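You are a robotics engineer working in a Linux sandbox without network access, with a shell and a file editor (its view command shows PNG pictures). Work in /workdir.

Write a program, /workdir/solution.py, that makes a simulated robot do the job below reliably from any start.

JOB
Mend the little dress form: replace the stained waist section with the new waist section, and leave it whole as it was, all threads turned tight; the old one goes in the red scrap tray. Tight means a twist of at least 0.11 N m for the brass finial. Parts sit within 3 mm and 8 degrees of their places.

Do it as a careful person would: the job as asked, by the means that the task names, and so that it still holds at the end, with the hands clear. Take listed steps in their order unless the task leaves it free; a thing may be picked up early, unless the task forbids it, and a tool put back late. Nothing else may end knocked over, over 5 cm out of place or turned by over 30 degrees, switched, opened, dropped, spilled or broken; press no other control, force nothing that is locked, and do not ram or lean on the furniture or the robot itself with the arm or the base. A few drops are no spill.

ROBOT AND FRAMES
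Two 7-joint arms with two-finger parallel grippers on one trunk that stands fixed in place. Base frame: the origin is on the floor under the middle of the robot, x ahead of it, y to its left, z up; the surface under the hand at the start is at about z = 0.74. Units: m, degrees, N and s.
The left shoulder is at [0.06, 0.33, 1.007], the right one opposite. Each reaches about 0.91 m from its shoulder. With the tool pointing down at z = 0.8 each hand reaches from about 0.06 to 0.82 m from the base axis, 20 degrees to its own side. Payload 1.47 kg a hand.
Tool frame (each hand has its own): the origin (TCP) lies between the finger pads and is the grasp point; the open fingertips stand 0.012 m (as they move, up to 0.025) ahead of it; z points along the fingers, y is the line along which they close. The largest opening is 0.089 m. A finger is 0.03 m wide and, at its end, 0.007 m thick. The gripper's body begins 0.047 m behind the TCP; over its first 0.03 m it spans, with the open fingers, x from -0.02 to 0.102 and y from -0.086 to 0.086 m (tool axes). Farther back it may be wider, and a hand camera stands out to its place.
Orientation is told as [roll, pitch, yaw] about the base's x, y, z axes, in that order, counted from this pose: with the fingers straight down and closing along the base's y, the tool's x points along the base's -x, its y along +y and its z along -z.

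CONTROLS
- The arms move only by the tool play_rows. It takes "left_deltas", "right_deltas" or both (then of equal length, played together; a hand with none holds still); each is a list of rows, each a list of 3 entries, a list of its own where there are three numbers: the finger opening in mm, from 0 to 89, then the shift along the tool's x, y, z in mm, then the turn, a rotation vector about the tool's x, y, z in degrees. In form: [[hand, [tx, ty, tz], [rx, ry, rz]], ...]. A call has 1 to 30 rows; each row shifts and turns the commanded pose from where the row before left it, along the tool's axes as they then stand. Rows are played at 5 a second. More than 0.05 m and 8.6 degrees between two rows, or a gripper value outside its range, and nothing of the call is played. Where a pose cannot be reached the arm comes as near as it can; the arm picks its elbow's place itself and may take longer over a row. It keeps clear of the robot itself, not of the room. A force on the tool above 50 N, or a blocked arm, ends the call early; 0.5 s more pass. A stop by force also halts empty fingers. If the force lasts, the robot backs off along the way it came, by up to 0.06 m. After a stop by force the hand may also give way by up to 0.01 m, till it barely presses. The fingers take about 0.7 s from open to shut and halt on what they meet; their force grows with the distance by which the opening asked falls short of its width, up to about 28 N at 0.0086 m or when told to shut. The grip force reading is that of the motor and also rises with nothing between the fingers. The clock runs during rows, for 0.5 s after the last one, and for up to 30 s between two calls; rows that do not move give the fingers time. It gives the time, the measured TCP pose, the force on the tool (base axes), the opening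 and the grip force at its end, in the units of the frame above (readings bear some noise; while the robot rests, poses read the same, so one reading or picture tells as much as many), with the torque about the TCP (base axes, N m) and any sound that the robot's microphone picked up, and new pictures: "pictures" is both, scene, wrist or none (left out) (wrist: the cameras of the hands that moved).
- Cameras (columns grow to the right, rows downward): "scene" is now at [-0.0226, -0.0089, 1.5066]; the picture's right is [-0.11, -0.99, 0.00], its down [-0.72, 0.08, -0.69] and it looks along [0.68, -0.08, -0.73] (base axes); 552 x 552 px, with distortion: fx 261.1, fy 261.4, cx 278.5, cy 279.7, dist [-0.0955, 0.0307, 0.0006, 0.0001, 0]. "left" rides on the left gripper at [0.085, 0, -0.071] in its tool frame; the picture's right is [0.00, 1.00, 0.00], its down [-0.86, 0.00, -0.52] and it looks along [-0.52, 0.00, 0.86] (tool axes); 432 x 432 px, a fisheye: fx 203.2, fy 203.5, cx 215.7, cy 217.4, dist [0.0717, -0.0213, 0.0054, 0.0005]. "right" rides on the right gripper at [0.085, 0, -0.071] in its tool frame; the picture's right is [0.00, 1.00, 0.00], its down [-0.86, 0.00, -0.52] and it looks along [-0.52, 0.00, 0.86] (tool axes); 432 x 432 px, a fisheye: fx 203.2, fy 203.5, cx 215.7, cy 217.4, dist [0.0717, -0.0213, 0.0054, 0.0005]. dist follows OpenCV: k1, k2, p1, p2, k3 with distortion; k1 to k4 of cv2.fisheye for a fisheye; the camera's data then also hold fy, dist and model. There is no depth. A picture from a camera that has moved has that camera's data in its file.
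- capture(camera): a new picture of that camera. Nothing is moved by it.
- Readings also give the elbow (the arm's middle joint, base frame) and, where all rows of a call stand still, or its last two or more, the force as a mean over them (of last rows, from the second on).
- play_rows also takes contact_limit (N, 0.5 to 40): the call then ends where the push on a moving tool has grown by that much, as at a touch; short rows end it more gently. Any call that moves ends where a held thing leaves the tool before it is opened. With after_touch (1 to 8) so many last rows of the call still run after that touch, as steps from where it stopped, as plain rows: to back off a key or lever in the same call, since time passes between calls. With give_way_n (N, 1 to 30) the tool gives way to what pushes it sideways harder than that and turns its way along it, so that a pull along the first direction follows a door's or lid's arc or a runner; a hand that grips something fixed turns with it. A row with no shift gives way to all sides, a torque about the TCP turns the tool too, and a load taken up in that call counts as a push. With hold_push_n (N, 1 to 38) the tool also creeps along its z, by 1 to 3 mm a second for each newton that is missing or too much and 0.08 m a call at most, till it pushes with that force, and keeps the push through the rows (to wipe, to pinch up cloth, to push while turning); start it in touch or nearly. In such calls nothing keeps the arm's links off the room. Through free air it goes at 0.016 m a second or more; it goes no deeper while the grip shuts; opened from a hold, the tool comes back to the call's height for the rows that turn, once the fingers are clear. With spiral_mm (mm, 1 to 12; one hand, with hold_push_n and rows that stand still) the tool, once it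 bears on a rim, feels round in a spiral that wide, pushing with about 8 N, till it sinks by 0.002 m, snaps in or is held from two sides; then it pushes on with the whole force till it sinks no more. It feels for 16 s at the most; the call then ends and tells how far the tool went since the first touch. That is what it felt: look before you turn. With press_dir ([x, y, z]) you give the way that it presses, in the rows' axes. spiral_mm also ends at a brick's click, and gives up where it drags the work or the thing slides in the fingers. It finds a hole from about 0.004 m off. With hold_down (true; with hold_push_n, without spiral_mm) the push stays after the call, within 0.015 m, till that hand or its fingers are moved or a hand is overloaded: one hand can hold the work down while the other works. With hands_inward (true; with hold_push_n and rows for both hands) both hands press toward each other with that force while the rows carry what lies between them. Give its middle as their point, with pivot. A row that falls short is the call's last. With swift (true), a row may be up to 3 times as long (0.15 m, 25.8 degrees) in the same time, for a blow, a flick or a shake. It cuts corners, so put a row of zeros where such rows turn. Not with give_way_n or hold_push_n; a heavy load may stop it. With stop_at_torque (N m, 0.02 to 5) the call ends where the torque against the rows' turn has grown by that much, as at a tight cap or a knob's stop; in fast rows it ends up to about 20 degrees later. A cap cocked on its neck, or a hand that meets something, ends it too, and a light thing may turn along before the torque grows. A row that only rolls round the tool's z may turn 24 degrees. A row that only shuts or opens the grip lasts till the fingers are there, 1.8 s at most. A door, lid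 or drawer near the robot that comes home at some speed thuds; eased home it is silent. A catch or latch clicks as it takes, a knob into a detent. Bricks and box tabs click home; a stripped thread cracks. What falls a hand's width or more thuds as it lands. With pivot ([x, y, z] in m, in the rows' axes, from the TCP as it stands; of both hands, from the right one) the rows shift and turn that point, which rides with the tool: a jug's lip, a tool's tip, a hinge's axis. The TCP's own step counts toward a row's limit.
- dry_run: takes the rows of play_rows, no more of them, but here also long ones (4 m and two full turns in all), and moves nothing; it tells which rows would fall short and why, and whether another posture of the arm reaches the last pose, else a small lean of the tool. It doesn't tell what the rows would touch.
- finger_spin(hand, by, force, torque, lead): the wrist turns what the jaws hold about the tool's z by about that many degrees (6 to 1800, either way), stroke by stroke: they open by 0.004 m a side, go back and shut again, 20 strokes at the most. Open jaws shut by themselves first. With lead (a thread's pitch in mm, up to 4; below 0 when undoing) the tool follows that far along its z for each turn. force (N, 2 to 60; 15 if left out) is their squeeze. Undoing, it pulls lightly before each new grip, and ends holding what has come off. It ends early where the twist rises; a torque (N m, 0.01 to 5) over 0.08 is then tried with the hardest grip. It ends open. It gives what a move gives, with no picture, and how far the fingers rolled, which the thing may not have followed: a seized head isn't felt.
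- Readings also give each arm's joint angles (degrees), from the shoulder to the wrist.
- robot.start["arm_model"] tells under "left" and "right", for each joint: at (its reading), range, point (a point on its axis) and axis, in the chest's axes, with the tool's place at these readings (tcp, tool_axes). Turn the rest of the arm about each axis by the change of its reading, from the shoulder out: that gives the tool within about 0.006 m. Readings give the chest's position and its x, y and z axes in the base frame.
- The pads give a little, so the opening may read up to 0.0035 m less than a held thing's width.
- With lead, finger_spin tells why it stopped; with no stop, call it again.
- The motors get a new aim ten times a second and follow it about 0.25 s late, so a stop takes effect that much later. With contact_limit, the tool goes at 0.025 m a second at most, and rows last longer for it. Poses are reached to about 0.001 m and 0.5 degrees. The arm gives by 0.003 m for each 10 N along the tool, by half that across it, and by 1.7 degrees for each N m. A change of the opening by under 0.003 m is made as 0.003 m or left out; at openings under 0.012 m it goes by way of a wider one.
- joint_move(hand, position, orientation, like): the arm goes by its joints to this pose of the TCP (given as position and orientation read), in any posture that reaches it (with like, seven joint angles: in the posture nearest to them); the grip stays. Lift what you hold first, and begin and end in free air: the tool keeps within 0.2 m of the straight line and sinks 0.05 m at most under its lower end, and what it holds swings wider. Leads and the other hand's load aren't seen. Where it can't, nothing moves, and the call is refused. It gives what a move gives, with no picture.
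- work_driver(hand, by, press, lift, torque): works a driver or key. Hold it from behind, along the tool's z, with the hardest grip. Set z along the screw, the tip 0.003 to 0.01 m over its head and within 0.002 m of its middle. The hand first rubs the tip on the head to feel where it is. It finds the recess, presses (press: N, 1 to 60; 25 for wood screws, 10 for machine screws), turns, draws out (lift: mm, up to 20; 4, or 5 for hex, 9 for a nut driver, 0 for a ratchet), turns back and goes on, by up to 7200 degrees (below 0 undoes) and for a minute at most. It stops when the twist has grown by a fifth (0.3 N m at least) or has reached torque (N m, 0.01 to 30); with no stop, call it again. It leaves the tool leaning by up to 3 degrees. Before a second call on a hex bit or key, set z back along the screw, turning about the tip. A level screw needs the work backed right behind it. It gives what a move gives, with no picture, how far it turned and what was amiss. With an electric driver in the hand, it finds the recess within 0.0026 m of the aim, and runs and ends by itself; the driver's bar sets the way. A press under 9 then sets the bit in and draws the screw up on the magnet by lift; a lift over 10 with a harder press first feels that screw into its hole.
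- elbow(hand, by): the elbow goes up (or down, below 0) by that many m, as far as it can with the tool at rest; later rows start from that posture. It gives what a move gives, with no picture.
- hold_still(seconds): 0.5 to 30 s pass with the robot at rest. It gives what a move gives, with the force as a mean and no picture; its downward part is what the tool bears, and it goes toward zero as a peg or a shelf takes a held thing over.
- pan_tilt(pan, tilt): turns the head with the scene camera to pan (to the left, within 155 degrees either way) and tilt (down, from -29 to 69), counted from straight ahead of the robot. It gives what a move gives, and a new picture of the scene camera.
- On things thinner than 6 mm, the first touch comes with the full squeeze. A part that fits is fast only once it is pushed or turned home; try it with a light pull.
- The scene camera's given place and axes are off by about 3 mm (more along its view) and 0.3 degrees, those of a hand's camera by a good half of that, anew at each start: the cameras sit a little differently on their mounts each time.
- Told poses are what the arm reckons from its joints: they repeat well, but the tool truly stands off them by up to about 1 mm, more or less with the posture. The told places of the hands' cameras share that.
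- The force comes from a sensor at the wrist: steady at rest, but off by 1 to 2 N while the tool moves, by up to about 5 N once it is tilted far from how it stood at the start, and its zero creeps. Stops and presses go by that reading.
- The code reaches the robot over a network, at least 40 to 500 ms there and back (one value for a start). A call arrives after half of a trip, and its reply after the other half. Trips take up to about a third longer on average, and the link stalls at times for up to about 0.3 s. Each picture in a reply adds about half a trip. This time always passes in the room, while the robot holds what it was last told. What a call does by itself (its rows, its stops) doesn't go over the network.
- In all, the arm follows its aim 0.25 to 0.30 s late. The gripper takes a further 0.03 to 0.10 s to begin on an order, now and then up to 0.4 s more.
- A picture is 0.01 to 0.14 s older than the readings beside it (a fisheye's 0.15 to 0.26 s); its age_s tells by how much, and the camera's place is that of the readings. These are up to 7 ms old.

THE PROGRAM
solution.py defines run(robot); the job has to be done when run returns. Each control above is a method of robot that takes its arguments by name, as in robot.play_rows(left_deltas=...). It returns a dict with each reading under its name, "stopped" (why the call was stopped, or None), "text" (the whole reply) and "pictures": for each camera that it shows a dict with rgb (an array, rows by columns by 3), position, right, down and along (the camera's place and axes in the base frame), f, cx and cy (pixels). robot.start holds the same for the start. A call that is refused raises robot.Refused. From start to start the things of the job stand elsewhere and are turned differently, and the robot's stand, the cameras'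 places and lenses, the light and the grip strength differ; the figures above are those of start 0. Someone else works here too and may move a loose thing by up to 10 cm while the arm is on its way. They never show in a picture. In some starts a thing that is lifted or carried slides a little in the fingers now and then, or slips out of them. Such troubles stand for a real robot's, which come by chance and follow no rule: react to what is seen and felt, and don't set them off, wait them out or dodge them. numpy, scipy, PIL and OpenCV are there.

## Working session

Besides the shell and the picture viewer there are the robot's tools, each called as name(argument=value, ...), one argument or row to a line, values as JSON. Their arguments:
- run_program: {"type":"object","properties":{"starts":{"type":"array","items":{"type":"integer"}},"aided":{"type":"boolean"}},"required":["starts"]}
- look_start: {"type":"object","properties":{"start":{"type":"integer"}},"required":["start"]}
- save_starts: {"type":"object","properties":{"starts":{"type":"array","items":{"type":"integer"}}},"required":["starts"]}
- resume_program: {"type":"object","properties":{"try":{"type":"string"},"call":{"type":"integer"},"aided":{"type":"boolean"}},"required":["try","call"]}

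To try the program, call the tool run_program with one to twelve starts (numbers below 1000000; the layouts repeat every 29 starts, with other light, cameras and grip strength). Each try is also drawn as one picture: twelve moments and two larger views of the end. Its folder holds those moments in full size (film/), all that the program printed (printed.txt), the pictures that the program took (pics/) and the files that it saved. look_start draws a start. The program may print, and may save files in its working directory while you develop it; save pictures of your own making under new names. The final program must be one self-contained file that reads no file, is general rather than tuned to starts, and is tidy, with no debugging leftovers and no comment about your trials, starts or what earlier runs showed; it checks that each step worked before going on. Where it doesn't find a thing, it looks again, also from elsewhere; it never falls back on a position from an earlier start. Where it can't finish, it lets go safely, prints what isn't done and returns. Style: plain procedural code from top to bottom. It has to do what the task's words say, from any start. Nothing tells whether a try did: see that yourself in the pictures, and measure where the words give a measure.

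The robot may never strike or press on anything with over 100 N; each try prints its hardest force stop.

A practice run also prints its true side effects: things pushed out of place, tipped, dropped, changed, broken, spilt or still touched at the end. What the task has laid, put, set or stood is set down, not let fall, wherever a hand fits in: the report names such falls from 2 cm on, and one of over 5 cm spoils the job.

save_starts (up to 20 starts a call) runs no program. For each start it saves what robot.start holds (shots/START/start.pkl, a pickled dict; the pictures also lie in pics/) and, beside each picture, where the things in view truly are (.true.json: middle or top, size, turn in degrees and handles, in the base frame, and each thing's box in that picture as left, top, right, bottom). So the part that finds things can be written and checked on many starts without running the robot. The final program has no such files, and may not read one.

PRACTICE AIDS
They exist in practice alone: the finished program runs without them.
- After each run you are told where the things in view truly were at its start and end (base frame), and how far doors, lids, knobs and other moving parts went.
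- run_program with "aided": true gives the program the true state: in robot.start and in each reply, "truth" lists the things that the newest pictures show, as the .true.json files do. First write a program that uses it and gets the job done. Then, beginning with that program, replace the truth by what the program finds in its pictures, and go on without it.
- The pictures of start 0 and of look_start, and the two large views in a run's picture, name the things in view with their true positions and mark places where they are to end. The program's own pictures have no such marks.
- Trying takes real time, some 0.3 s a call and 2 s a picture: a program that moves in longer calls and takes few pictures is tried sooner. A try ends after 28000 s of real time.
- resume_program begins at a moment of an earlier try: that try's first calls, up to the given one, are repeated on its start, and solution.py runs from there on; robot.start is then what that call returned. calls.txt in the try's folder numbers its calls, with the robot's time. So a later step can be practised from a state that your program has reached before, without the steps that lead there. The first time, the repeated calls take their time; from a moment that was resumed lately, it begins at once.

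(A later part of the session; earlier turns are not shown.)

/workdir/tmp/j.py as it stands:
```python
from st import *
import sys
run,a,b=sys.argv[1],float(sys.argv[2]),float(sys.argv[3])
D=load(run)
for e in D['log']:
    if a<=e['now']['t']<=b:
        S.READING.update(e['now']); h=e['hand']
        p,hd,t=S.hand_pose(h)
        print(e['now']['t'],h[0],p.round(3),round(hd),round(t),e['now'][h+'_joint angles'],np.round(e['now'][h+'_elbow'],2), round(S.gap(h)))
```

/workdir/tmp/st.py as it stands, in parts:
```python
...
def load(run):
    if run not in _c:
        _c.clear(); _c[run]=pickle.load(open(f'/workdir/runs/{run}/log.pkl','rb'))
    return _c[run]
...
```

run_program(
  starts=[75,69,73,70,32,36,37,38,42,43,47,48],
)

```text
start 75: the program ran to its end; ended at 895 s after 529 calls; force stops 0; side effects: none; picture: runs/040_start75/film.png
truly, at the start (base frame, m): dress form foot middle [0.662, 0.176, 0.86], turned -80.0 degrees; seat section middle [0.664, 0.176, 0.806], turned -80.0 degrees; hip section middle [0.664, 0.176, 0.828], turned -80.0 degrees; new waist section middle [0.533, 0.365, 0.755], turned -91.0 degrees; rib section middle [0.659, 0.175, 0.872], turned -80.0 degrees; bust section middle [0.657, 0.175, 0.894], turned -80.0 degrees; chest section middle [0.658, 0.175, 0.916], turned -80.0 degrees; shoulder section middle [0.662, 0.176, 0.938], turned -80.0 degrees; neck block middle [0.662, 0.176, 0.959], turned -80.0 degrees; brass finial middle [0.662, 0.176, 0.986], turned -80.0 degrees; stained waist section middle [0.662, 0.176, 0.85], turned -80.0 degrees; red scrap tray top [0.499, 0.026, 0.744], turned -79.0 degrees; red scrap tray middle [0.499, 0.026, 0.752], turned -79.0 degrees; green spares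 tray middle [0.533, 0.365, 0.746], turned -91.0 degrees
truly, at the end (base frame, m): dress form foot middle [0.662, 0.176, 0.86], turned -80.0 degrees; seat section middle [0.664, 0.176, 0.806], turned -80.0 degrees; hip section middle [0.664, 0.176, 0.828], turned -80.0 degrees; new waist section middle [0.662, 0.177, 0.85], turned -80.0 degrees; rib section middle [0.659, 0.176, 0.872], turned -80.0 degrees; bust section middle [0.658, 0.176, 0.894], turned -80.0 degrees; chest section middle [0.659, 0.176, 0.916], turned -80.0 degrees; shoulder section middle [0.662, 0.177, 0.938], turned -78.0 degrees; neck block middle [0.662, 0.176, 0.959], turned -87.0 degrees; brass finial middle [0.662, 0.176, 0.986], turned -71.0 degrees; stained waist section middle [0.499, 0.027, 0.755], turned -71.0 degrees; red scrap tray top [0.5, 0.025, 0.744], turned -79.0 degrees
285 SLIP bust l[ 0.3374 -0.006
285 RECOVER bust [ 0.3374 -0.0
The dress form is mended; its finial bore a twist of 0.28 N m.

start 69: the program ran to its end; ended at 1147 s after 689 calls; force stops 0; side effects: none; picture: runs/040_start69/film.png
truly, at the start (base frame, m): dress form foot middle [0.665, -0.023, 0.86], turned -74.0 degrees; seat section middle [0.668, -0.022, 0.806], turned -74.0 degrees; hip section middle [0.667, -0.022, 0.828], turned -74.0 degrees; new waist section middle [0.58, 0.143, 0.755], turned -86.0 degrees; rib section middle [0.663, -0.024, 0.872], turned -74.0 degrees; bust section middle [0.661, -0.024, 0.894], turned -74.0 degrees; chest section middle [0.662, -0.024, 0.916], turned -74.0 degrees; shoulder section middle [0.666, -0.023, 0.938], turned -74.0 degrees; neck block middle [0.665, -0.023, 0.959], turned -74.0 degrees; brass finial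 middle [0.665, -0.023, 0.986], turned -74.0 degrees; stained waist section middle [0.666, -0.023, 0.85], turned -74.0 degrees; red scrap tray top [0.486, -0.202, 0.744], turned -109.0 degrees
truly, at the end (base frame, m): dress form foot middle [0.665, -0.02, 0.86], turned -70.0 degrees; seat section middle [0.667, -0.019, 0.806], turned -72.0 degrees; hip section middle [0.668, -0.019, 0.828], turned -72.0 degrees; new waist section middle [0.665, -0.02, 0.85], turned -71.0 degrees; rib section middle [0.663, -0.02, 0.872], turned -71.0 degrees; bust section middle [0.661, -0.021, 0.894], turned -70.0 degrees; chest section middle [0.662, -0.021, 0.916], turned -69.0 degrees; shoulder section middle [0.666, -0.019, 0.938], turned -69.0 degrees; neck block middle [0.665, -0.02, 0.959], turned -69.0 degrees; brass finial middle [0.665, -0.02, 0.986], turned -40.0 degrees; stained waist section middle [0.49, -0.201, 0.755], turned -46.0 degrees; red scrap tray top [0.486, -0.203, 0.744], turned -109.0 degrees
520 RECOVER new waist [0.2622 
690 SHORT (([ 0.6566, -0.0119,
The dress form is mended; its finial bore a twist of 0.26 N m.

start 73: the program ran to its end; ended at 1080 s after 612 calls; force stops 0; side effects: none; picture: runs/040_start73/film.png
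truly, at the start (base frame, m): dress form foot middle [0.72, 0.172, 0.86], turned -112.0 degrees; seat section middle [0.722, 0.171, 0.806], turned -112.0 degrees; hip section middle [0.722, 0.171, 0.828], turned -112.0 degrees; new waist section middle [0.589, 0.337, 0.755], turned -90.0 degrees; rib section middle [0.717, 0.173, 0.872], turned -112.0 degrees; bust section middle [0.716, 0.174, 0.894], turned -112.0 degrees; chest section middle [0.717, 0.173, 0.916], turned -112.0 degrees; shoulder section middle [0.721, 0.172, 0.938], turned -112.0 degrees; neck block middle [0.72, 0.172, 0.959], turned -112.0 degrees; brass finial middle [0.72, 0.172, 0.986], turned -112.0 degrees; stained waist section middle [0.72, 0.172, 0.85], turned -112.0 degrees; red scrap tray top [0.525, 0.049, 0.744], turned -108.0 degrees; red scrap tray middle [0.525, 0.049, 0.752], turned -108.0 degrees
truly, at the end (base frame, m): dress form foot middle [0.721, 0.172, 0.86], turned -111.0 degrees; seat section middle [0.723, 0.171, 0.806], turned -111.0 degrees; hip section middle [0.723, 0.171, 0.828], turned -111.0 degrees; new waist section middle [0.721, 0.172, 0.85], turned -110.0 degrees; rib section middle [0.718, 0.173, 0.872], turned -110.0 degrees; bust section middle [0.717, 0.174, 0.894], turned -110.0 degrees; chest section middle [0.718, 0.174, 0.916], turned -110.0 degrees; shoulder section middle [0.721, 0.172, 0.938], turned -110.0 degrees; neck block middle [0.722, 0.172, 0.959], turned -109.0 degrees; brass finial middle [0.721, 0.172, 0.986], turned -87.0 degrees; stained waist section middle [0.528, 0.049, 0.755], turned -110.0 degrees; red scrap tray top [0.526, 0.05, 0.744], turned -108.0 degrees
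The dress form is mended; its finial bore a twist of 0.26 N m.

start 70: the program ran to its end; ended at 784 s after 497 calls; force stops 0; side effects: none; picture: runs/040_start70/film.png
truly, at the start (base frame, m): dress form foot middle [0.646, 0.121, 0.86], turned -53.0 degrees; seat section middle [0.648, 0.123, 0.806], turned -53.0 degrees; hip section middle [0.648, 0.123, 0.828], turned -53.0 degrees; new waist section middle [0.54, 0.312, 0.755], turned -84.0 degrees; rib section middle [0.644, 0.119, 0.872], turned -53.0 degrees; bust section middle [0.642, 0.118, 0.894], turned -53.0 degrees; chest section middle [0.643, 0.119, 0.916], turned -53.0 degrees; shoulder section middle [0.647, 0.121, 0.938], turned -53.0 degrees; neck block middle [0.646, 0.121, 0.959], turned -53.0 degrees; brass finial middle [0.646, 0.121, 0.986], turned -53.0 degrees; stained waist section middle [0.646, 0.121, 0.85], turned -53.0 degrees; red scrap tray top [0.571, -0.056, 0.744], turned -90.0 degrees; red scrap tray middle [0.571, -0.056, 0.752], turned -90.0 degrees
truly, at the end (base frame, m): dress form foot middle [0.647, 0.12, 0.86], turned -54.0 degrees; seat section middle [0.649, 0.121, 0.806], turned -54.0 degrees; hip section middle [0.649, 0.121, 0.828], turned -54.0 degrees; new waist section middle [0.647, 0.12, 0.85], turned -54.0 degrees; rib section middle [0.644, 0.119, 0.872], turned -55.0 degrees; bust section middle [0.643, 0.117, 0.894], turned -56.0 degrees; chest section middle [0.644, 0.118, 0.916], turned -56.0 degrees; shoulder section middle [0.647, 0.12, 0.938], turned -56.0 degrees; neck block middle [0.647, 0.12, 0.959], turned -50.0 degrees; brass finial middle [0.647, 0.12, 0.986], turned -46.0 degrees; stained waist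 section middle [0.572, -0.055, 0.755], turned -30.0 degrees; red scrap tray top [0.571, -0.057, 0.744], turned -90.0 degrees
The dress form is mended; its finial bore a twist of 0.25 N m.

start 32: the program ran to its end; ended at 821 s after 504 calls; force stops 0; side effects: none; picture: runs/040_start32/film.png
truly, at the start (base frame, m): dress form foot middle [0.5, 0.088, 0.86], turned -73.0 degrees; seat section middle [0.502, 0.089, 0.806], turned -73.0 degrees; hip section middle [0.502, 0.089, 0.828], turned -73.0 degrees; new waist section middle [0.623, 0.264, 0.755], turned -86.0 degrees; rib section middle [0.497, 0.087, 0.872], turned -73.0 degrees; bust section middle [0.495, 0.087, 0.894], turned -73.0 degrees; chest section middle [0.497, 0.087, 0.916], turned -73.0 degrees; shoulder section middle [0.501, 0.088, 0.938], turned -73.0 degrees; neck block middle [0.5, 0.088, 0.959], turned -73.0 degrees; brass finial middle [0.5, 0.088, 0.986], turned -73.0 degrees; stained waist section middle [0.5, 0.088, 0.85], turned -73.0 degrees; red scrap tray top [0.524, -0.093, 0.744], turned -106.0 degrees; red scrap tray middle [0.524, -0.093, 0.752], turned -106.0 degrees
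truly, at the end (base frame, m): dress form foot middle [0.499, 0.087, 0.86], turned -79.0 degrees; seat section middle [0.502, 0.087, 0.806], turned -79.0 degrees; hip section middle [0.502, 0.087, 0.828], turned -79.0 degrees; new waist section middle [0.499, 0.087, 0.85], turned -80.0 degrees; rib section middle [0.496, 0.086, 0.872], turned -81.0 degrees; bust section middle [0.495, 0.086, 0.894], turned -79.0 degrees; chest section middle [0.496, 0.086, 0.916], turned -80.0 degrees; shoulder section middle [0.5, 0.087, 0.938], turned -80.0 degrees; neck block middle [0.499, 0.086, 0.959], turned -81.0 degrees; brass finial middle [0.499, 0.087, 0.986], turned -78.0 degrees; stained waist section middle [0.526, -0.091, 0.755], turned -31.0 degrees; red scrap tray top [0.524, -0.093, 0.744], turned -106.0 degrees
The dress form is mended; its finial bore a twist of 0.28 N m.

start 36: the program ran to its end; ended at 852 s after 473 calls; force stops 0; side effects: none; picture: runs/040_start36/film.png
truly, at the start (base frame, m): dress form foot middle [0.664, 0.09, 0.86], turned -104.0 degrees; seat section middle [0.666, 0.09, 0.806], turned -104.0 degrees; hip section middle [0.666, 0.09, 0.828], turned -104.0 degrees; new waist section middle [0.53, 0.263, 0.755], turned -84.0 degrees; rib section middle [0.661, 0.091, 0.872], turned -105.0 degrees; bust section middle [0.659, 0.091, 0.894], turned -105.0 degrees; chest section middle [0.66, 0.091, 0.916], turned -105.0 degrees; shoulder section middle [0.664, 0.09, 0.938], turned -105.0 degrees; neck block middle [0.664, 0.09, 0.959], turned -105.0 degrees; brass finial middle [0.664, 0.09, 0.986], turned -104.0 degrees; stained waist section middle [0.664, 0.09, 0.85], turned -105.0 degrees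; red scrap tray top [0.572, -0.099, 0.744], turned -75.0 degrees
truly, at the end (base frame, m): dress form foot middle [0.664, 0.09, 0.86], turned -105.0 degrees; seat section middle [0.666, 0.089, 0.806], turned -105.0 degrees; hip section middle [0.666, 0.089, 0.828], turned -105.0 degrees; new waist section middle [0.664, 0.089, 0.85], turned -106.0 degrees; rib section middle [0.662, 0.09, 0.872], turned -105.0 degrees; bust section middle [0.66, 0.09, 0.894], turned -104.0 degrees; chest section middle [0.661, 0.09, 0.916], turned -104.0 degrees; shoulder section middle [0.665, 0.089, 0.938], turned -105.0 degrees; neck block middle [0.665, 0.089, 0.959], turned -105.0 degrees; brass finial middle [0.664, 0.09, 0.986], turned -153.0 degrees; stained waist section middle [0.569, -0.101, 0.755], turned -124.0 degrees; red scrap tray top [0.572, -0.098, 0.744], turned -75.0 degrees
The dress form is mended; its finial bore a twist of 0.22 N m.

start 37: the program ran to its end; ended at 214 s after 148 calls; force stops 0; side effects: none; picture: runs/040_start37/film.png
truly, at the start (base frame, m): dress form foot middle [0.513, 0.011, 0.86], turned -75.0 degrees; seat section middle [0.515, 0.011, 0.806], turned -75.0 degrees; hip section middle [0.515, 0.011, 0.828], turned -75.0 degrees; new waist section middle [0.574, 0.205, 0.755], turned -102.0 degrees; rib section middle [0.511, 0.01, 0.872], turned -75.0 degrees; bust section middle [0.509, 0.009, 0.894], turned -75.0 degrees; chest section middle [0.51, 0.01, 0.916], turned -75.0 degrees; shoulder section middle [0.514, 0.011, 0.938], turned -75.0 degrees; neck block middle [0.513, 0.011, 0.959], turned -75.0 degrees; brass finial middle [0.513, 0.011, 0.986], turned -75.0 degrees; stained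 waist section middle [0.513, 0.011, 0.85], turned -75.0 degrees; red scrap tray top [0.501, -0.17, 0.744], turned -94.0 degrees; red scrap tray middle [0.501, -0.17, 0.752], turned -94.0 degrees
truly, at the end (base frame, m): dress form foot middle [0.513, 0.011, 0.86], turned -75.0 degrees; seat section middle [0.515, 0.012, 0.806], turned -74.0 degrees; hip section middle [0.515, 0.011, 0.828], turned -75.0 degrees; new waist section middle [0.574, 0.205, 0.755], turned -102.0 degrees; rib section middle [0.51, 0.01, 0.872], turned -74.0 degrees; bust section middle [0.508, 0.01, 0.894], turned -73.0 degrees; chest section middle [0.509, 0.01, 0.916], turned -73.0 degrees; shoulder section middle [0.513, 0.011, 0.938], turned -73.0 degrees; neck block middle [0.512, 0.01, 0.959], turned -74.0 degrees; brass finial middle [0.507, -0.097, 0.754], turned 179.0 degrees; stained waist section middle [0.513, 0.011, 0.85], turned -75.0 degrees; red scrap tray top [0.491, -0.195, 0.744], turned -86.0 degrees
150 BINDS l[0.5104 0.0207 1.00
162 BINDS l[0.5106 0.0209 1.00
176 BINDS l[0.5105 0.0216 1.00
189 BINDS l[0.5091 0.0197 1.00
193 SHORT (([0.5096, 0.0204, 1
Not finished: the finial does not come off the post. On the post: old waist, rib, bust, chest, shoulder, neck, finial.

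start 38: the program ran to its end; ended at 895 s after 490 calls; force stops 0; side effects: none; picture: runs/040_start38/film.png
truly, at the start (base frame, m): dress form foot middle [0.654, 0.174, 0.86], turned -74.0 degrees; seat section middle [0.656, 0.175, 0.806], turned -74.0 degrees; hip section middle [0.656, 0.175, 0.828], turned -74.0 degrees; new waist section middle [0.65, 0.346, 0.755], turned -100.0 degrees; rib section middle [0.651, 0.173, 0.872], turned -74.0 degrees; bust section middle [0.649, 0.173, 0.894], turned -74.0 degrees; chest section middle [0.65, 0.173, 0.916], turned -74.0 degrees; shoulder section middle [0.654, 0.174, 0.938], turned -74.0 degrees; neck block middle [0.654, 0.174, 0.959], turned -74.0 degrees; brass finial middle [0.654, 0.174, 0.986], turned -74.0 degrees; stained waist section middle [0.654, 0.174, 0.85], turned -74.0 degrees; red scrap tray top [0.648, 0.003, 0.744], turned -93.0 degrees
truly, at the end (base frame, m): dress form foot middle [0.654, 0.179, 0.86], turned -75.0 degrees; seat section middle [0.656, 0.179, 0.806], turned -76.0 degrees; hip section middle [0.656, 0.179, 0.828], turned -76.0 degrees; new waist section middle [0.654, 0.179, 0.85], turned -76.0 degrees; rib section middle [0.651, 0.178, 0.872], turned -75.0 degrees; bust section middle [0.649, 0.178, 0.894], turned -75.0 degrees; chest section middle [0.65, 0.178, 0.916], turned -76.0 degrees; shoulder section middle [0.654, 0.179, 0.938], turned -75.0 degrees; neck block middle [0.655, 0.179, 0.959], turned -76.0 degrees; brass finial middle [0.654, 0.179, 0.986], turned -66.0 degrees; stained waist section middle [0.65, 0.005, 0.755], turned -31.0 degrees; red scrap tray top [0.649, 0.003, 0.744], turned -93.0 degrees
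The dress form is mended; its finial bore a twist of 0.22 N m.

start 42: the program ran to its end; ended at 854 s after 516 calls; force stops 0; side effects: none; picture: runs/040_start42/film.png
truly, at the start (base frame, m): dress form foot middle [0.499, 0.154, 0.86], turned -87.0 degrees; seat section middle [0.502, 0.154, 0.806], turned -87.0 degrees; hip section middle [0.502, 0.154, 0.828], turned -87.0 degrees; new waist section middle [0.538, 0.352, 0.755], turned -106.0 degrees; rib section middle [0.497, 0.153, 0.872], turned -87.0 degrees; bust section middle [0.495, 0.153, 0.894], turned -87.0 degrees; chest section middle [0.496, 0.153, 0.916], turned -87.0 degrees; shoulder section middle [0.5, 0.153, 0.938], turned -87.0 degrees; neck block middle [0.499, 0.153, 0.959], turned -87.0 degrees; brass finial middle [0.499, 0.154, 0.986], turned -87.0 degrees; stained waist section middle [0.5, 0.154, 0.85], turned -87.0 degrees; red scrap tray top [0.534, -0.012, 0.744], turned -89.0 degrees
truly, at the end (base frame, m): dress form foot middle [0.499, 0.154, 0.86], turned -86.0 degrees; seat section middle [0.501, 0.154, 0.806], turned -87.0 degrees; hip section middle [0.501, 0.154, 0.828], turned -87.0 degrees; new waist section middle [0.499, 0.154, 0.85], turned -87.0 degrees; rib section middle [0.496, 0.154, 0.872], turned -87.0 degrees; bust section middle [0.495, 0.154, 0.894], turned -86.0 degrees; chest section middle [0.496, 0.153, 0.916], turned -87.0 degrees; shoulder section middle [0.5, 0.154, 0.938], turned -87.0 degrees; neck block middle [0.499, 0.154, 0.959], turned -93.0 degrees; brass finial middle [0.499, 0.154, 0.986], turned -83.0 degrees; stained waist section middle [0.534, -0.008, 0.755], turned -15.0 degrees; red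 scrap tray top [0.534, -0.012, 0.744], turned -89.0 degrees
247 SHORT (([ 0.3523, -0.1087,
550 SLIP shoulder l[ 0.3513 -0
550 RECOVER shoulder [ 0.3513 
The dress form is mended; its finial bore a twist of 0.31 N m.

start 43: the program ran to its end; ended at 1167 s after 598 calls; force stops 0; side effects: none; picture: runs/040_start43/film.png
truly, at the start (base frame, m): dress form foot middle [0.602, 0.111, 0.86], turned -68.0 degrees; seat section middle [0.604, 0.112, 0.806], turned -68.0 degrees; hip section middle [0.604, 0.112, 0.828], turned -68.0 degrees; new waist section middle [0.54, 0.283, 0.755], turned -83.0 degrees; rib section middle [0.599, 0.11, 0.872], turned -69.0 degrees; bust section middle [0.598, 0.109, 0.894], turned -69.0 degrees; chest section middle [0.599, 0.11, 0.916], turned -69.0 degrees; shoulder section middle [0.603, 0.111, 0.938], turned -69.0 degrees; neck block middle [0.602, 0.111, 0.959], turned -69.0 degrees; brass finial middle [0.602, 0.111, 0.986], turned -68.0 degrees; stained waist section middle [0.602, 0.111, 0.85], turned -69.0 degrees; red scrap tray top [0.55, -0.065, 0.744], turned -90.0 degrees
truly, at the end (base frame, m): dress form foot middle [0.597, 0.113, 0.86], turned -64.0 degrees; seat section middle [0.599, 0.114, 0.806], turned -66.0 degrees; hip section middle [0.598, 0.114, 0.828], turned -65.0 degrees; new waist section middle [0.597, 0.113, 0.85], turned -64.0 degrees; rib section middle [0.594, 0.112, 0.872], turned -65.0 degrees; bust section middle [0.592, 0.11, 0.894], turned -64.0 degrees; chest section middle [0.593, 0.111, 0.916], turned -64.0 degrees; shoulder section middle [0.597, 0.113, 0.938], turned -63.0 degrees; neck block middle [0.596, 0.112, 0.959], turned -64.0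 degrees; brass finial middle [0.597, 0.113, 0.986], turned -60.0 degrees; stained waist section middle [0.549, -0.064, 0.755], turned -46.0 degrees; red scrap tray top [0.551, -0.065, 0.744], turned -90.0 degrees
191 SLIP finial l[ 0.3809 -0.2
191 RECOVER finial [ 0.3809 -0
302 SLIP chest l[0.5972 0.1136
302 RECOVER chest [0.5972 0.11
777 RECOVER shoulder [ 0.3379 
The dress form is mended; its finial bore a twist of 0.30 N m.

start 47: the program ran to its end; ended at 827 s after 507 calls; force stops 0; side effects: none; picture: runs/040_start47/film.png
truly, at the start (base frame, m): dress form foot middle [0.62, 0.17, 0.86], turned -129.0 degrees; seat section middle [0.622, 0.168, 0.806], turned -129.0 degrees; hip section middle [0.622, 0.168, 0.828], turned -129.0 degrees; new waist section middle [0.593, 0.345, 0.755], turned -86.0 degrees; rib section middle [0.618, 0.171, 0.872], turned -129.0 degrees; bust section middle [0.617, 0.172, 0.894], turned -129.0 degrees; chest section middle [0.618, 0.172, 0.916], turned -129.0 degrees; shoulder section middle [0.621, 0.169, 0.938], turned -129.0 degrees; neck block middle [0.62, 0.169, 0.959], turned -129.0 degrees; brass finial middle [0.62, 0.169, 0.986], turned -129.0 degrees; stained waist section middle [0.621, 0.169, 0.85], turned -129.0 degrees; red scrap tray top [0.584, -0.012, 0.744], turned -92.0 degrees
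truly, at the end (base frame, m): dress form foot middle [0.621, 0.171, 0.86], turned -129.0 degrees; seat section middle [0.623, 0.17, 0.806], turned -130.0 degrees; hip section middle [0.623, 0.17, 0.828], turned -130.0 degrees; new waist section middle [0.622, 0.171, 0.85], turned -130.0 degrees; rib section middle [0.619, 0.173, 0.872], turned -128.0 degrees; bust section middle [0.617, 0.174, 0.894], turned -129.0 degrees; chest section middle [0.618, 0.174, 0.916], turned -129.0 degrees; shoulder section middle [0.621, 0.171, 0.938], turned -129.0 degrees; neck block middle [0.621, 0.171, 0.959], turned -133.0 degrees; brass finial middle [0.621, 0.171, 0.986], turned -113.0 degrees; stained waist section middle [0.579, -0.014, 0.755], turned -95.0 degrees; red scrap tray top [0.584, -0.012, 0.744], turned -92.0 degrees
The dress form is mended; its finial bore a twist of 0.23 N m.

start 48: the program ran to its end; ended at 857 s after 513 calls; force stops 0; side effects: none; picture: runs/040_start48/film.png
truly, at the start (base frame, m): dress form foot middle [0.661, 0.148, 0.86], turned -103.0 degrees; seat section middle [0.663, 0.148, 0.806], turned -103.0 degrees; hip section middle [0.663, 0.148, 0.828], turned -103.0 degrees; new waist section middle [0.652, 0.34, 0.755], turned -58.0 degrees; rib section middle [0.658, 0.149, 0.872], turned -103.0 degrees; bust section middle [0.656, 0.149, 0.894], turned -103.0 degrees; chest section middle [0.658, 0.149, 0.916], turned -103.0 degrees; shoulder section middle [0.662, 0.148, 0.938], turned -103.0 degrees; neck block middle [0.661, 0.148, 0.959], turned -103.0 degrees; brass finial middle [0.661, 0.148, 0.986], turned -103.0 degrees; stained waist section middle [0.661, 0.148, 0.85], turned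 -103.0 degrees; red scrap tray top [0.65, -0.015, 0.744], turned -90.0 degrees
truly, at the end (base frame, m): dress form foot middle [0.655, 0.149, 0.86], turned -115.0 degrees; seat section middle [0.657, 0.148, 0.806], turned -115.0 degrees; hip section middle [0.657, 0.148, 0.828], turned -115.0 degrees; new waist section middle [0.655, 0.149, 0.85], turned -114.0 degrees; rib section middle [0.652, 0.15, 0.872], turned -113.0 degrees; bust section middle [0.65, 0.151, 0.894], turned -112.0 degrees; chest section middle [0.651, 0.15, 0.916], turned -112.0 degrees; shoulder section middle [0.655, 0.149, 0.938], turned -113.0 degrees; neck block middle [0.655, 0.149, 0.959], turned -114.0 degrees; brass finial middle [0.655, 0.149, 0.986], turned -97.0 degrees; stained waist section middle [0.643, -0.021, 0.755], turned -94.0 degrees; red scrap tray top [0.651, -0.014, 0.744], turned -90.0 degrees
The dress form is mended; its finial bore a twist of 0.27 N m.
```

```bash
cd /workdir && cut -c1-200 runs/040_start37/log.txt | grep -v -E '^\s|Traceback' | head -90
```

```text
0 survey [0.51   0.0125 0.795 ] [ 0.4986 -0.1682] [0.57   0.2075 0.    ] 0.18950000000000009
6 form [0.5137 0.0111 0.795 ] -75.3 q0.64 
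9 form [0.5138 0.0112 0.795 ] -75.0 q0.63 
9 row left left 0.3386494109034538
14 inspect new waist [0.5749 0.2058 0.7436] yaw -103 up 1.00 q0.90 1 
21 strokes 0 120 -35.08954462363459
24 form [0.5124 0.0106 0.795 ] -75.7 q0.66 
28 finial [0.5132 0.0099 0.9699] q0.86 
31 finial [0.5129 0.0112 0.9699] q0.86 
35 finial [0.5142 0.0112 0.9705] q0.80 
35 centre [ 0.5134  0.0108  0.0004 -0.0007] 
54 unscrew 240 l[0.5133 0.0108 0.9986] 85/-0 F[-0.4, 0.8, -0.2] M[-0.06, 0.01, 0.02] g27.2 
65 unscrew 479 l[0.5132 0.0109 0.9982] 85/-0 F[0.7, 1.4, 0.0] M[0.04, -0.04, -0.02] g28.1 
74 unscrew 720 l[0.5134 0.0105 0.9991] 85/0 F[0.0, -0.6, 0.1] M[0.02, 0.0, -0.02] g27.6 
84 unscrew 960 l[0.5133 0.0109 0.9989] 85/0 F[-0.4, 0.0, -0.4] M[-0.03, 0.03, 0.02] g27.2 
92 unscrew 1199 l[0.5134 0.0105 1.0005] 85/-0 F[-1.6, -2.0, 0.5] M[-0.01, 0.05, -0.01] g28.1 
101 unscrew 1439 l[0.5134 0.0107 1.0004] 85/-0 F[-1.0, -0.8, -0.1] M[0.01, 0.0, -0.01] g27.6 
109 unscrew 1679 l[0.5131 0.0107 1.0017] 85/-0 F[-1.0, -0.8, 0.1] M[-0.01, 0.01, -0.01] g27.2 
119 unscrew 1920 l[0.5132 0.0107 1.0021] 85/-0 F[0.2, -0.2, 0.3] M[-0.07, 0.0, 0.01] g28.1 
120 pull False l[0.5132 0.0107 1.0021] 85/0 F[-0.3, 0.3, -0.7] M[-0.02, 0.01, 0.01] g28.1
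132 unscrew 2159 l[0.5135 0.0109 1.0042] 85/0 F[-1.1, 1.5, -0.5] M[0.01, 0.02, 0.0] g27.6 
133 pull True l[0.5134 0.0107 1.0078] 85/0 F[0.2, 0.1, -0.8] M[-0.02, 0.03, 0.0] g27.6
137 ---- finial row
144 form [0.5128 0.0113 0.795 ] -74.8 q0.76 
148 top finial [0.5126 0.0114 0.9758] yaw -75 up 1.00 q0.74 
149 grip finial l[0.5106 0.0211 1.002 ] -75/60 F[0.9, 1.3, -1.6] M[-0.29, -0.05, 0.0] g27.6
150 BINDS l[0.5104 0.0207 1.0028] -75/60 F[-0.1, 1.0, -1.6] M[-0.27, -0.05, -0.03] g27.6
156 form [0.513  0.0108 0.795 ] -75.1 q0.75 
160 top finial [0.5128 0.011  0.9753] yaw -75 up 1.00 q0.69 
161 grip finial l[0.5105 0.0212 1.0014] -75/60 F[0.3, 1.3, -1.6] M[-0.29, -0.04, -0.06] g27.6
162 BINDS l[0.5106 0.0209 1.0014] -75/60 F[0.8, -0.8, -1.6] M[-0.32, -0.09, -0.02] g27.6
168 form [0.5131 0.0101 0.795 ] -75.0 q0.83 
172 top finial [0.5125 0.0115 0.9762] yaw -77 up 1.00 q0.73 
175 grip finial l[0.5105 0.0218 1.0015] -75/60 F[-0.4, 0.9, -1.4] M[-0.25, -0.04, -0.03] g27.6
176 BINDS l[0.5105 0.0216 1.0018] -75/60 F[0.6, 0.2, -1.5] M[-0.37, 0.17, -0.08] g27.6
182 form [0.5126 0.011  0.795 ] -74.8 q0.78 
186 top finial [0.5124 0.0117 0.976 ] yaw -75 up 1.00 q0.71 
188 grip finial l[0.5102 0.0218 1.0014] -74/60 F[2.1, 1.7, -1.1] M[-0.25, -0.03, 0.01] g27.6
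189 BINDS l[0.5091 0.0197 1.0072] -75/60 F[0.6, 0.1, 3.1] M[-0.34, -0.07, -0.05] g27.6
192    TEXT None ['heard: thud']
193 SHORT (([0.5096, 0.0204, 1.05  ]), (-75.18894731006728), (60.80225440789677)) l[0.5106 0.023  1.0396] -75/60 F[0.1, 1.3, -1.6] M[-0.3, -0.05, -0.05] g52.0
195 form [0.5128 0.0107 0.795 ] -73.1 q0.86 
199 top finial [0.5121 0.0132 0.9753] yaw -73 up 1.00 q0.08 
203 form [0.5126 0.0107 0.795 ] -73.0 q0.85 
207 top finial [0.5115 0.0125 0.975 ] yaw -72 up 1.00 q0.10 
<run_path>.Unfinished: the finial does not come off the post

214 END
```

View /workdir/runs/040_start37/film.png

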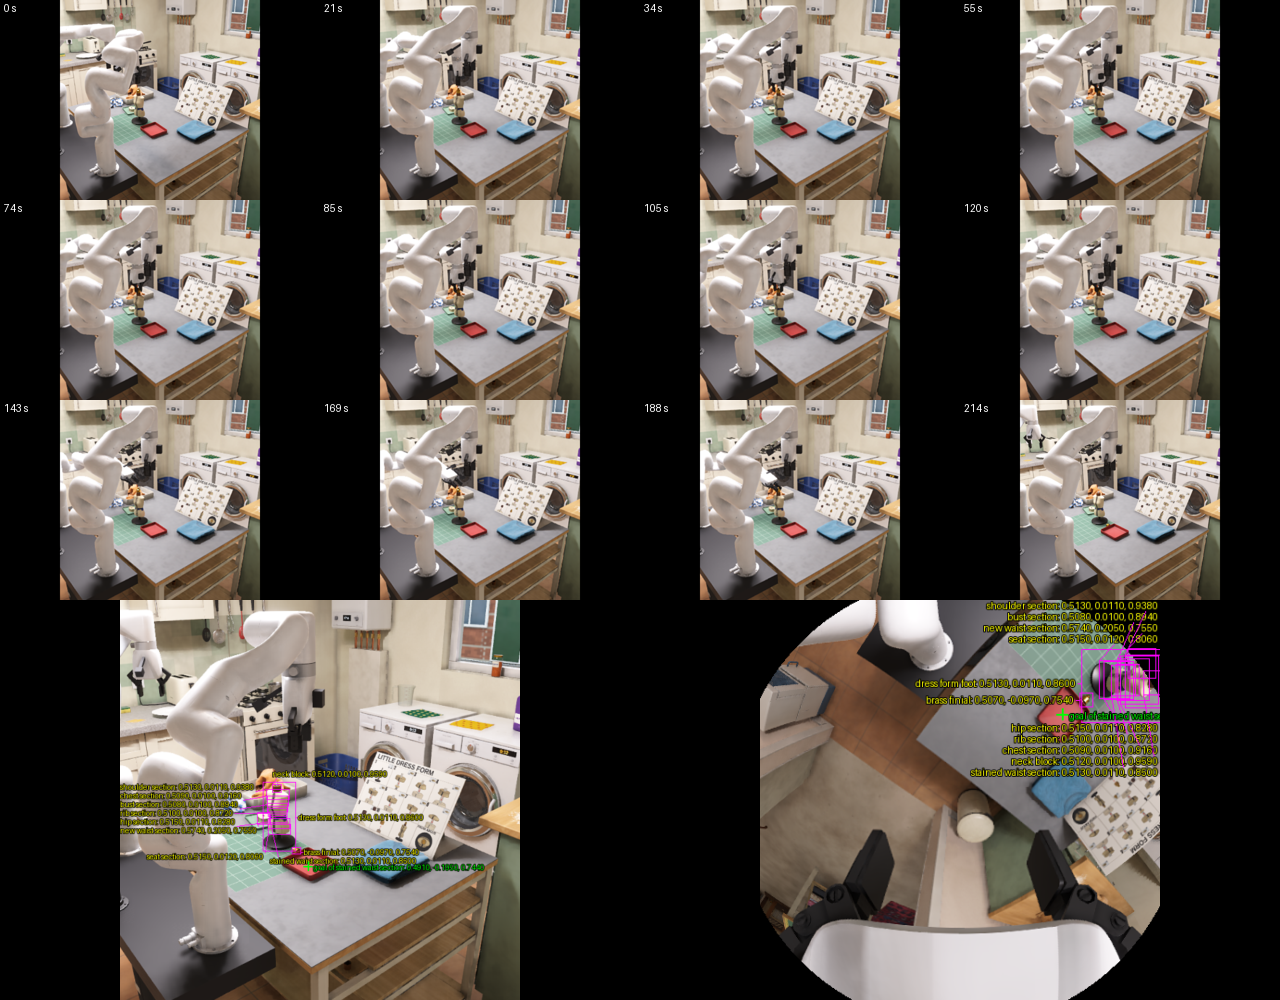

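```bash
cd /workdir && python3 tmp/j.py 040_start37 132 200; cd tmp; python3 - <<'EOF'
from st import *
D=load('040_start37')
for e in D['log']:
    t=e['now']['t']
    if 149<=t<=153 or 188<=t<=194:
        print(t,e['options'],e['now']['stopped'],'|',e['now']['text'][:330].replace('\n',' ; '))
EOF
```

```text
133.4 l [0.513 0.011 1.008] 85 0 [62.9, 17.7, -32.8, 90.7, 9.8, 74.4, 113.4] [0.15 0.23 1.27] 28
134.6 l [0.514 0.011 1.004] 85 0 [62.8, 17.8, -32.7, 91.2, 9.8, 73.9, 113.3] [0.15 0.23 1.27] 28
135.7 l [0.514 0.01  1.004] 85 0 [62.8, 17.8, -32.7, 91.2, 9.8, 73.9, 113.5] [0.15 0.23 1.27] 60
136.9 l [0.513 0.01  1.05 ] 85 0 [61.8, 17.6, -32.6, 83.9, 9.4, 81.3, 114.0] [0.15 0.23 1.27] 60
142.8 l [0.502 0.049 1.045] -76 60 [108.8, -62.6, -79.0, 135.7, -34.1, 20.7, -33.2] [0.19 0.56 1.15] 52
143.7 l [0.503 0.049 1.045] -76 60 [108.8, -62.5, -78.9, 135.7, -34.1, 20.6, -33.0] [0.19 0.56 1.15] 52
144.9 l [0.51  0.021 1.031] -75 60 [115.0, -58.8, -83.5, 134.3, -34.4, 14.9, -31.4] [0.21 0.53 1.16] 52
146.8 l [0.51  0.021 1.002] -75 60 [116.6, -58.9, -88.1, 135.8, -35.8, 11.0, -32.9] [0.22 0.53 1.16] 52
147.6 l [0.51  0.021 1.002] -75 60 [116.5, -58.9, -88.0, 135.8, -35.8, 11.1, -32.9] [0.22 0.53 1.16] 52
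148.8 l [0.511 0.021 1.002] -75 60 [116.6, -58.9, -88.1, 135.8, -35.7, 11.1, -32.9] [0.22 0.53 1.16] 28
150.1 l [0.51  0.021 1.003] -75 60 [116.6, -58.9, -88.0, 135.8, -35.7, 11.0, -33.0] [0.22 0.53 1.16] 28
151.0 l [0.511 0.021 1.002] -75 60 [116.5, -58.5, -87.9, 135.7, -35.5, 11.3, -32.8] [0.22 0.53 1.16] 28
152.3 l [0.509 0.022 1.001] -75 60 [116.4, -58.6, -88.0, 135.9, -35.6, 11.1, -32.8] [0.22 0.53 1.16] 52
153.6 l [0.51  0.021 1.05 ] -75 60 [114.0, -57.9, -80.6, 133.1, -32.7, 17.2, -30.8] [0.21 0.53 1.17] 52
154.7 l [0.501 0.049 1.045] -75 60 [108.0, -61.0, -78.6, 136.6, -33.1, 19.3, -32.8] [0.19 0.55 1.16] 52
155.5 l [0.501 0.05  1.045] -75 60 [108.0, -61.0, -78.6, 136.5, -33.0, 19.4, -32.8] [0.19 0.55 1.16] 52
156.8 l [0.511 0.02  1.032] -75 60 [115.2, -58.6, -83.5, 134.0, -33.2, 14.9, -32.8] [0.21 0.53 1.16] 52
158.8 l [0.51  0.021 1.001] -75 60 [116.5, -58.2, -87.9, 135.9, -34.4, 10.9, -33.7] [0.22 0.53 1.16] 52
159.7 l [0.51  0.021 1.001] -75 60 [116.5, -58.2, -87.9, 135.9, -34.4, 11.0, -33.7] [0.22 0.53 1.16] 52
161.1 l [0.51  0.021 1.001] -75 60 [116.5, -58.2, -87.9, 135.9, -34.4, 11.0, -33.7] [0.22 0.53 1.16] 28
162.3 l [0.511 0.021 1.001] -75 60 [116.5, -58.3, -87.9, 135.7, -34.3, 11.4, -33.9] [0.22 0.53 1.16] 28
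163.2 l [0.511 0.021 1.001] -76 60 [116.6, -59.2, -88.0, 135.6, -34.4, 11.7, -34.7] [0.22 0.53 1.16] 28
164.3 l [0.511 0.021 1.002] -75 61 [116.6, -59.4, -88.1, 135.8, -34.6, 11.1, -35.0] [0.22 0.53 1.16] 52
165.6 l [0.511 0.021 1.05 ] -75 60 [114.3, -58.8, -80.8, 132.8, -31.4, 17.6, -32.6] [0.21 0.53 1.17] 52
166.8 l [0.502 0.049 1.044] -75 60 [108.2, -60.9, -78.9, 136.5, -32.1, 18.9, -34.0] [0.19 0.55 1.16] 52
167.7 l [0.503 0.049 1.044] -75 60 [108.3, -60.9, -78.9, 136.4, -32.0, 19.0, -34.1] [0.19 0.55 1.16] 52
168.9 l [0.51  0.02  1.032] -75 60 [115.0, -57.8, -83.3, 134.2, -32.0, 14.5, -33.3] [0.21 0.53 1.17] 52
171.0 l [0.511 0.02  1.002] -75 60 [116.7, -58.2, -88.0, 135.9, -33.3, 10.6, -34.9] [0.22 0.53 1.16] 52
171.9 l [0.511 0.02  1.002] -75 60 [116.7, -58.1, -88.0, 135.9, -33.3, 10.6, -34.9] [0.22 0.53 1.16] 52
172.9 l [0.51  0.021 1.001] -75 60 [116.5, -58.0, -87.9, 135.9, -33.1, 11.1, -34.7] [0.22 0.53 1.16] 52
173.8 l [0.51  0.021 1.002] -75 60 [116.4, -58.1, -87.9, 136.1, -33.4, 10.6, -34.9] [0.22 0.53 1.16] 52
175.1 l [0.51  0.022 1.002] -75 60 [116.3, -58.3, -87.9, 136.0, -33.3, 10.8, -35.0] [0.22 0.53 1.16] 28
176.3 l [0.51  0.022 1.002] -75 60 [116.3, -58.0, -87.8, 136.0, -33.1, 10.9, -34.9] [0.22 0.53 1.16] 28
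177.2 l [0.51  0.022 1.002] -75 60 [116.3, -58.6, -87.8, 136.0, -33.3, 11.0, -35.4] [0.22 0.53 1.16] 28
178.2 l [0.509 0.021 1.002] -75 60 [116.4, -58.5, -87.8, 136.1, -33.3, 10.9, -35.3] [0.22 0.53 1.16] 52
179.5 l [0.509 0.021 1.049] -75 60 [113.9, -57.7, -80.6, 133.4, -30.6, 16.8, -33.1] [0.21 0.53 1.17] 52
180.6 l [0.502 0.048 1.046] -75 60 [108.1, -60.3, -78.5, 136.4, -30.7, 19.2, -34.6] [0.19 0.55 1.16] 52
181.5 l [0.503 0.049 1.045] -75 60 [108.2, -60.5, -78.7, 136.3, -30.8, 19.3, -34.8] [0.19 0.55 1.16] 52
182.7 l [0.51  0.02  1.031] -75 60 [114.9, -57.5, -83.3, 134.3, -30.8, 14.6, -34.1] [0.21 0.53 1.17] 52
184.6 l [0.51  0.02  1.002] -75 60 [116.3, -57.4, -87.9, 136.4, -32.3, 9.6, -35.4] [0.22 0.53 1.17] 52
185.5 l [0.51  0.021 1.002] -75 60 [116.3, -57.3, -87.9, 136.4, -32.3, 9.6, -35.4] [0.22 0.53 1.17] 52
186.5 l [0.509 0.021 1.002] -75 60 [116.1, -57.2, -87.7, 136.5, -32.1, 10.1, -35.2] [0.22 0.53 1.17] 52
187.8 l [0.51  0.022 1.001] -74 60 [116.2, -57.2, -87.8, 136.4, -32.1, 10.1, -35.2] [0.22 0.53 1.17] 28
189.1 l [0.509 0.02  1.007] -75 60 [116.1, -57.2, -87.0, 136.2, -32.1, 10.4, -35.5] [0.22 0.53 1.17] 28
190.2 l [0.509 0.02  1.007] -75 61 [116.2, -58.2, -87.2, 136.2, -32.0, 10.6, -36.0] [0.22 0.53 1.16] 28
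191.9 l [0.51  0.02  1.007] -75 61 [116.2, -58.3, -87.2, 136.2, -32.1, 10.5, -36.2] [0.22 0.53 1.16] 52
193.2 l [0.511 0.023 1.04 ] -75 60 [114.0, -57.3, -81.8, 133.8, -29.4, 16.0, -33.7] [0.21 0.53 1.17] 52
194.2 l [0.502 0.049 1.045] -75 60 [107.8, -59.8, -78.6, 136.8, -30.0, 18.5, -35.3] [0.18 0.55 1.16] 52
195.1 l [0.502 0.049 1.044] -75 60 [107.9, -59.7, -78.6, 136.7, -29.9, 18.6, -35.3] [0.18 0.55 1.16] 52
196.4 l [0.51  0.02  1.032] -73 60 [114.2, -54.8, -83.2, 135.6, -29.8, 11.6, -32.9] [0.2  0.52 1.18] 52
198.3 l [0.509 0.02  1.002] -73 60 [116.0, -54.8, -87.9, 137.4, -31.0, 7.4, -34.4] [0.21 0.52 1.18] 52
199.2 l [0.509 0.02  1.002] -73 60 [116.0, -54.8, -87.8, 137.5, -31.0, 7.5, -34.4] [0.21 0.52 1.18] 52
150.1 {'contact_limit': 7} stopped in row 3 (left hand): the force on the tool changed by as much as was asked; the commanded pose now lies on the row's line, as far along as the tool got | t: 150.1 ; left_position: [0.5104, 0.0207, 1.0028] ; left_orientation: [0.0, 60.2, 105.1] ; left_ft_force: [-0.1, 1.0, -1.6] ; left_moment: [-0.27, -0.05, -0.03] ; left_finger_gap: 0.0276 ; left_gripper_force: 23.8 ; left_joint angles: [116.6, -58.9, -88.0, 135.8, -35.7, 11.0, -33.0] ; left_elbow: [0.2188, 0.5299, 1.1601] ; right_position: [0.269
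151.0 {'contact_limit': 12} None | t: 151.0 ; left_position: [0.5106, 0.0209, 1.002] ; left_orientation: [0.1, 59.7, 105.3] ; left_ft_force: [1.9, -0.2, 0.2] ; left_moment: [-0.44, 0.02, -0.02] ; left_finger_gap: 0.0276 ; left_gripper_force: 23.9 ; left_joint angles: [116.5, -58.5, -87.9, 135.7, -35.5, 11.3, -32.8] ; left_elbow: [0.218, 0.5292, 1.162] ; right_position: [0.2694, -0
152.3 {} None | t: 152.3 ; left_position: [0.5095, 0.0216, 1.001] ; left_orientation: [0.1, 59.8, 105.4] ; left_ft_force: [0.0, 1.3, -1.7] ; left_mean force: [0.4, 0.96, -1.08] ; left_moment: [-0.3, -0.05, -0.04] ; left_finger_gap: 0.052 ; left_gripper_force: 0.1 ; left_joint angles: [116.4, -58.6, -88.0, 135.9, -35.6, 11.1, -32.8] ; left_elbow: [0.2181, 0.5301,
189.1 {'contact_limit': 7} stopped in row 3 (left hand): the force on the tool changed by as much as was asked; the commanded pose now lies on the row's line, as far along as the tool got | t: 189.1 ; left_position: [0.5091, 0.0197, 1.0072] ; left_orientation: [-1.3, 60.1, 103.9] ; left_ft_force: [0.6, 0.1, 3.1] ; left_moment: [-0.34, -0.07, -0.05] ; left_finger_gap: 0.0276 ; left_gripper_force: 24.2 ; left_joint angles: [116.1, -57.2, -87.0, 136.2, -32.1, 10.4, -35.5] ; left_elbow: [0.215, 0.527, 1.1679] ; right_position: [0.2693, 
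190.2 {'contact_limit': 12} None | t: 190.2 ; left_position: [0.5092, 0.0201, 1.0071] ; left_orientation: [-0.5, 60.7, 104.3] ; left_ft_force: [-1.3, -2.1, 11.8] ; left_moment: [-0.47, -0.04, -0.06] ; left_finger_gap: 0.0276 ; left_gripper_force: 23.7 ; left_joint angles: [116.2, -58.2, -87.2, 136.2, -32.0, 10.6, -36.0] ; left_elbow: [0.2161, 0.529, 1.1642] ; right_position: [0.26
191.9 {} None | t: 191.9 ; left_position: [0.5096, 0.0204, 1.0069] ; left_orientation: [-0.7, 60.8, 104.2] ; left_ft_force: [-0.1, 1.3, -1.4] ; left_mean force: [-0.02, 1.26, -1.57] ; left_moment: [-0.28, -0.04, -0.03] ; left_finger_gap: 0.052 ; left_gripper_force: 0.0 ; left_joint angles: [116.2, -58.3, -87.2, 136.2, -32.1, 10.5, -36.2] ; left_elbow: [0.2158, 0
193.2 {} None | t: 193.2 ; left_position: [0.5106, 0.023, 1.0396] ; left_orientation: [1.9, 59.8, 106.9] ; left_ft_force: [0.1, 1.3, -1.6] ; left_moment: [-0.3, -0.05, -0.05] ; left_finger_gap: 0.052 ; left_gripper_force: 0.0 ; left_joint angles: [114.0, -57.3, -81.8, 133.8, -29.4, 16.0, -33.7] ; left_elbow: [0.2061, 0.53, 1.1721] ; right_position: [0.2694, -0.4
```

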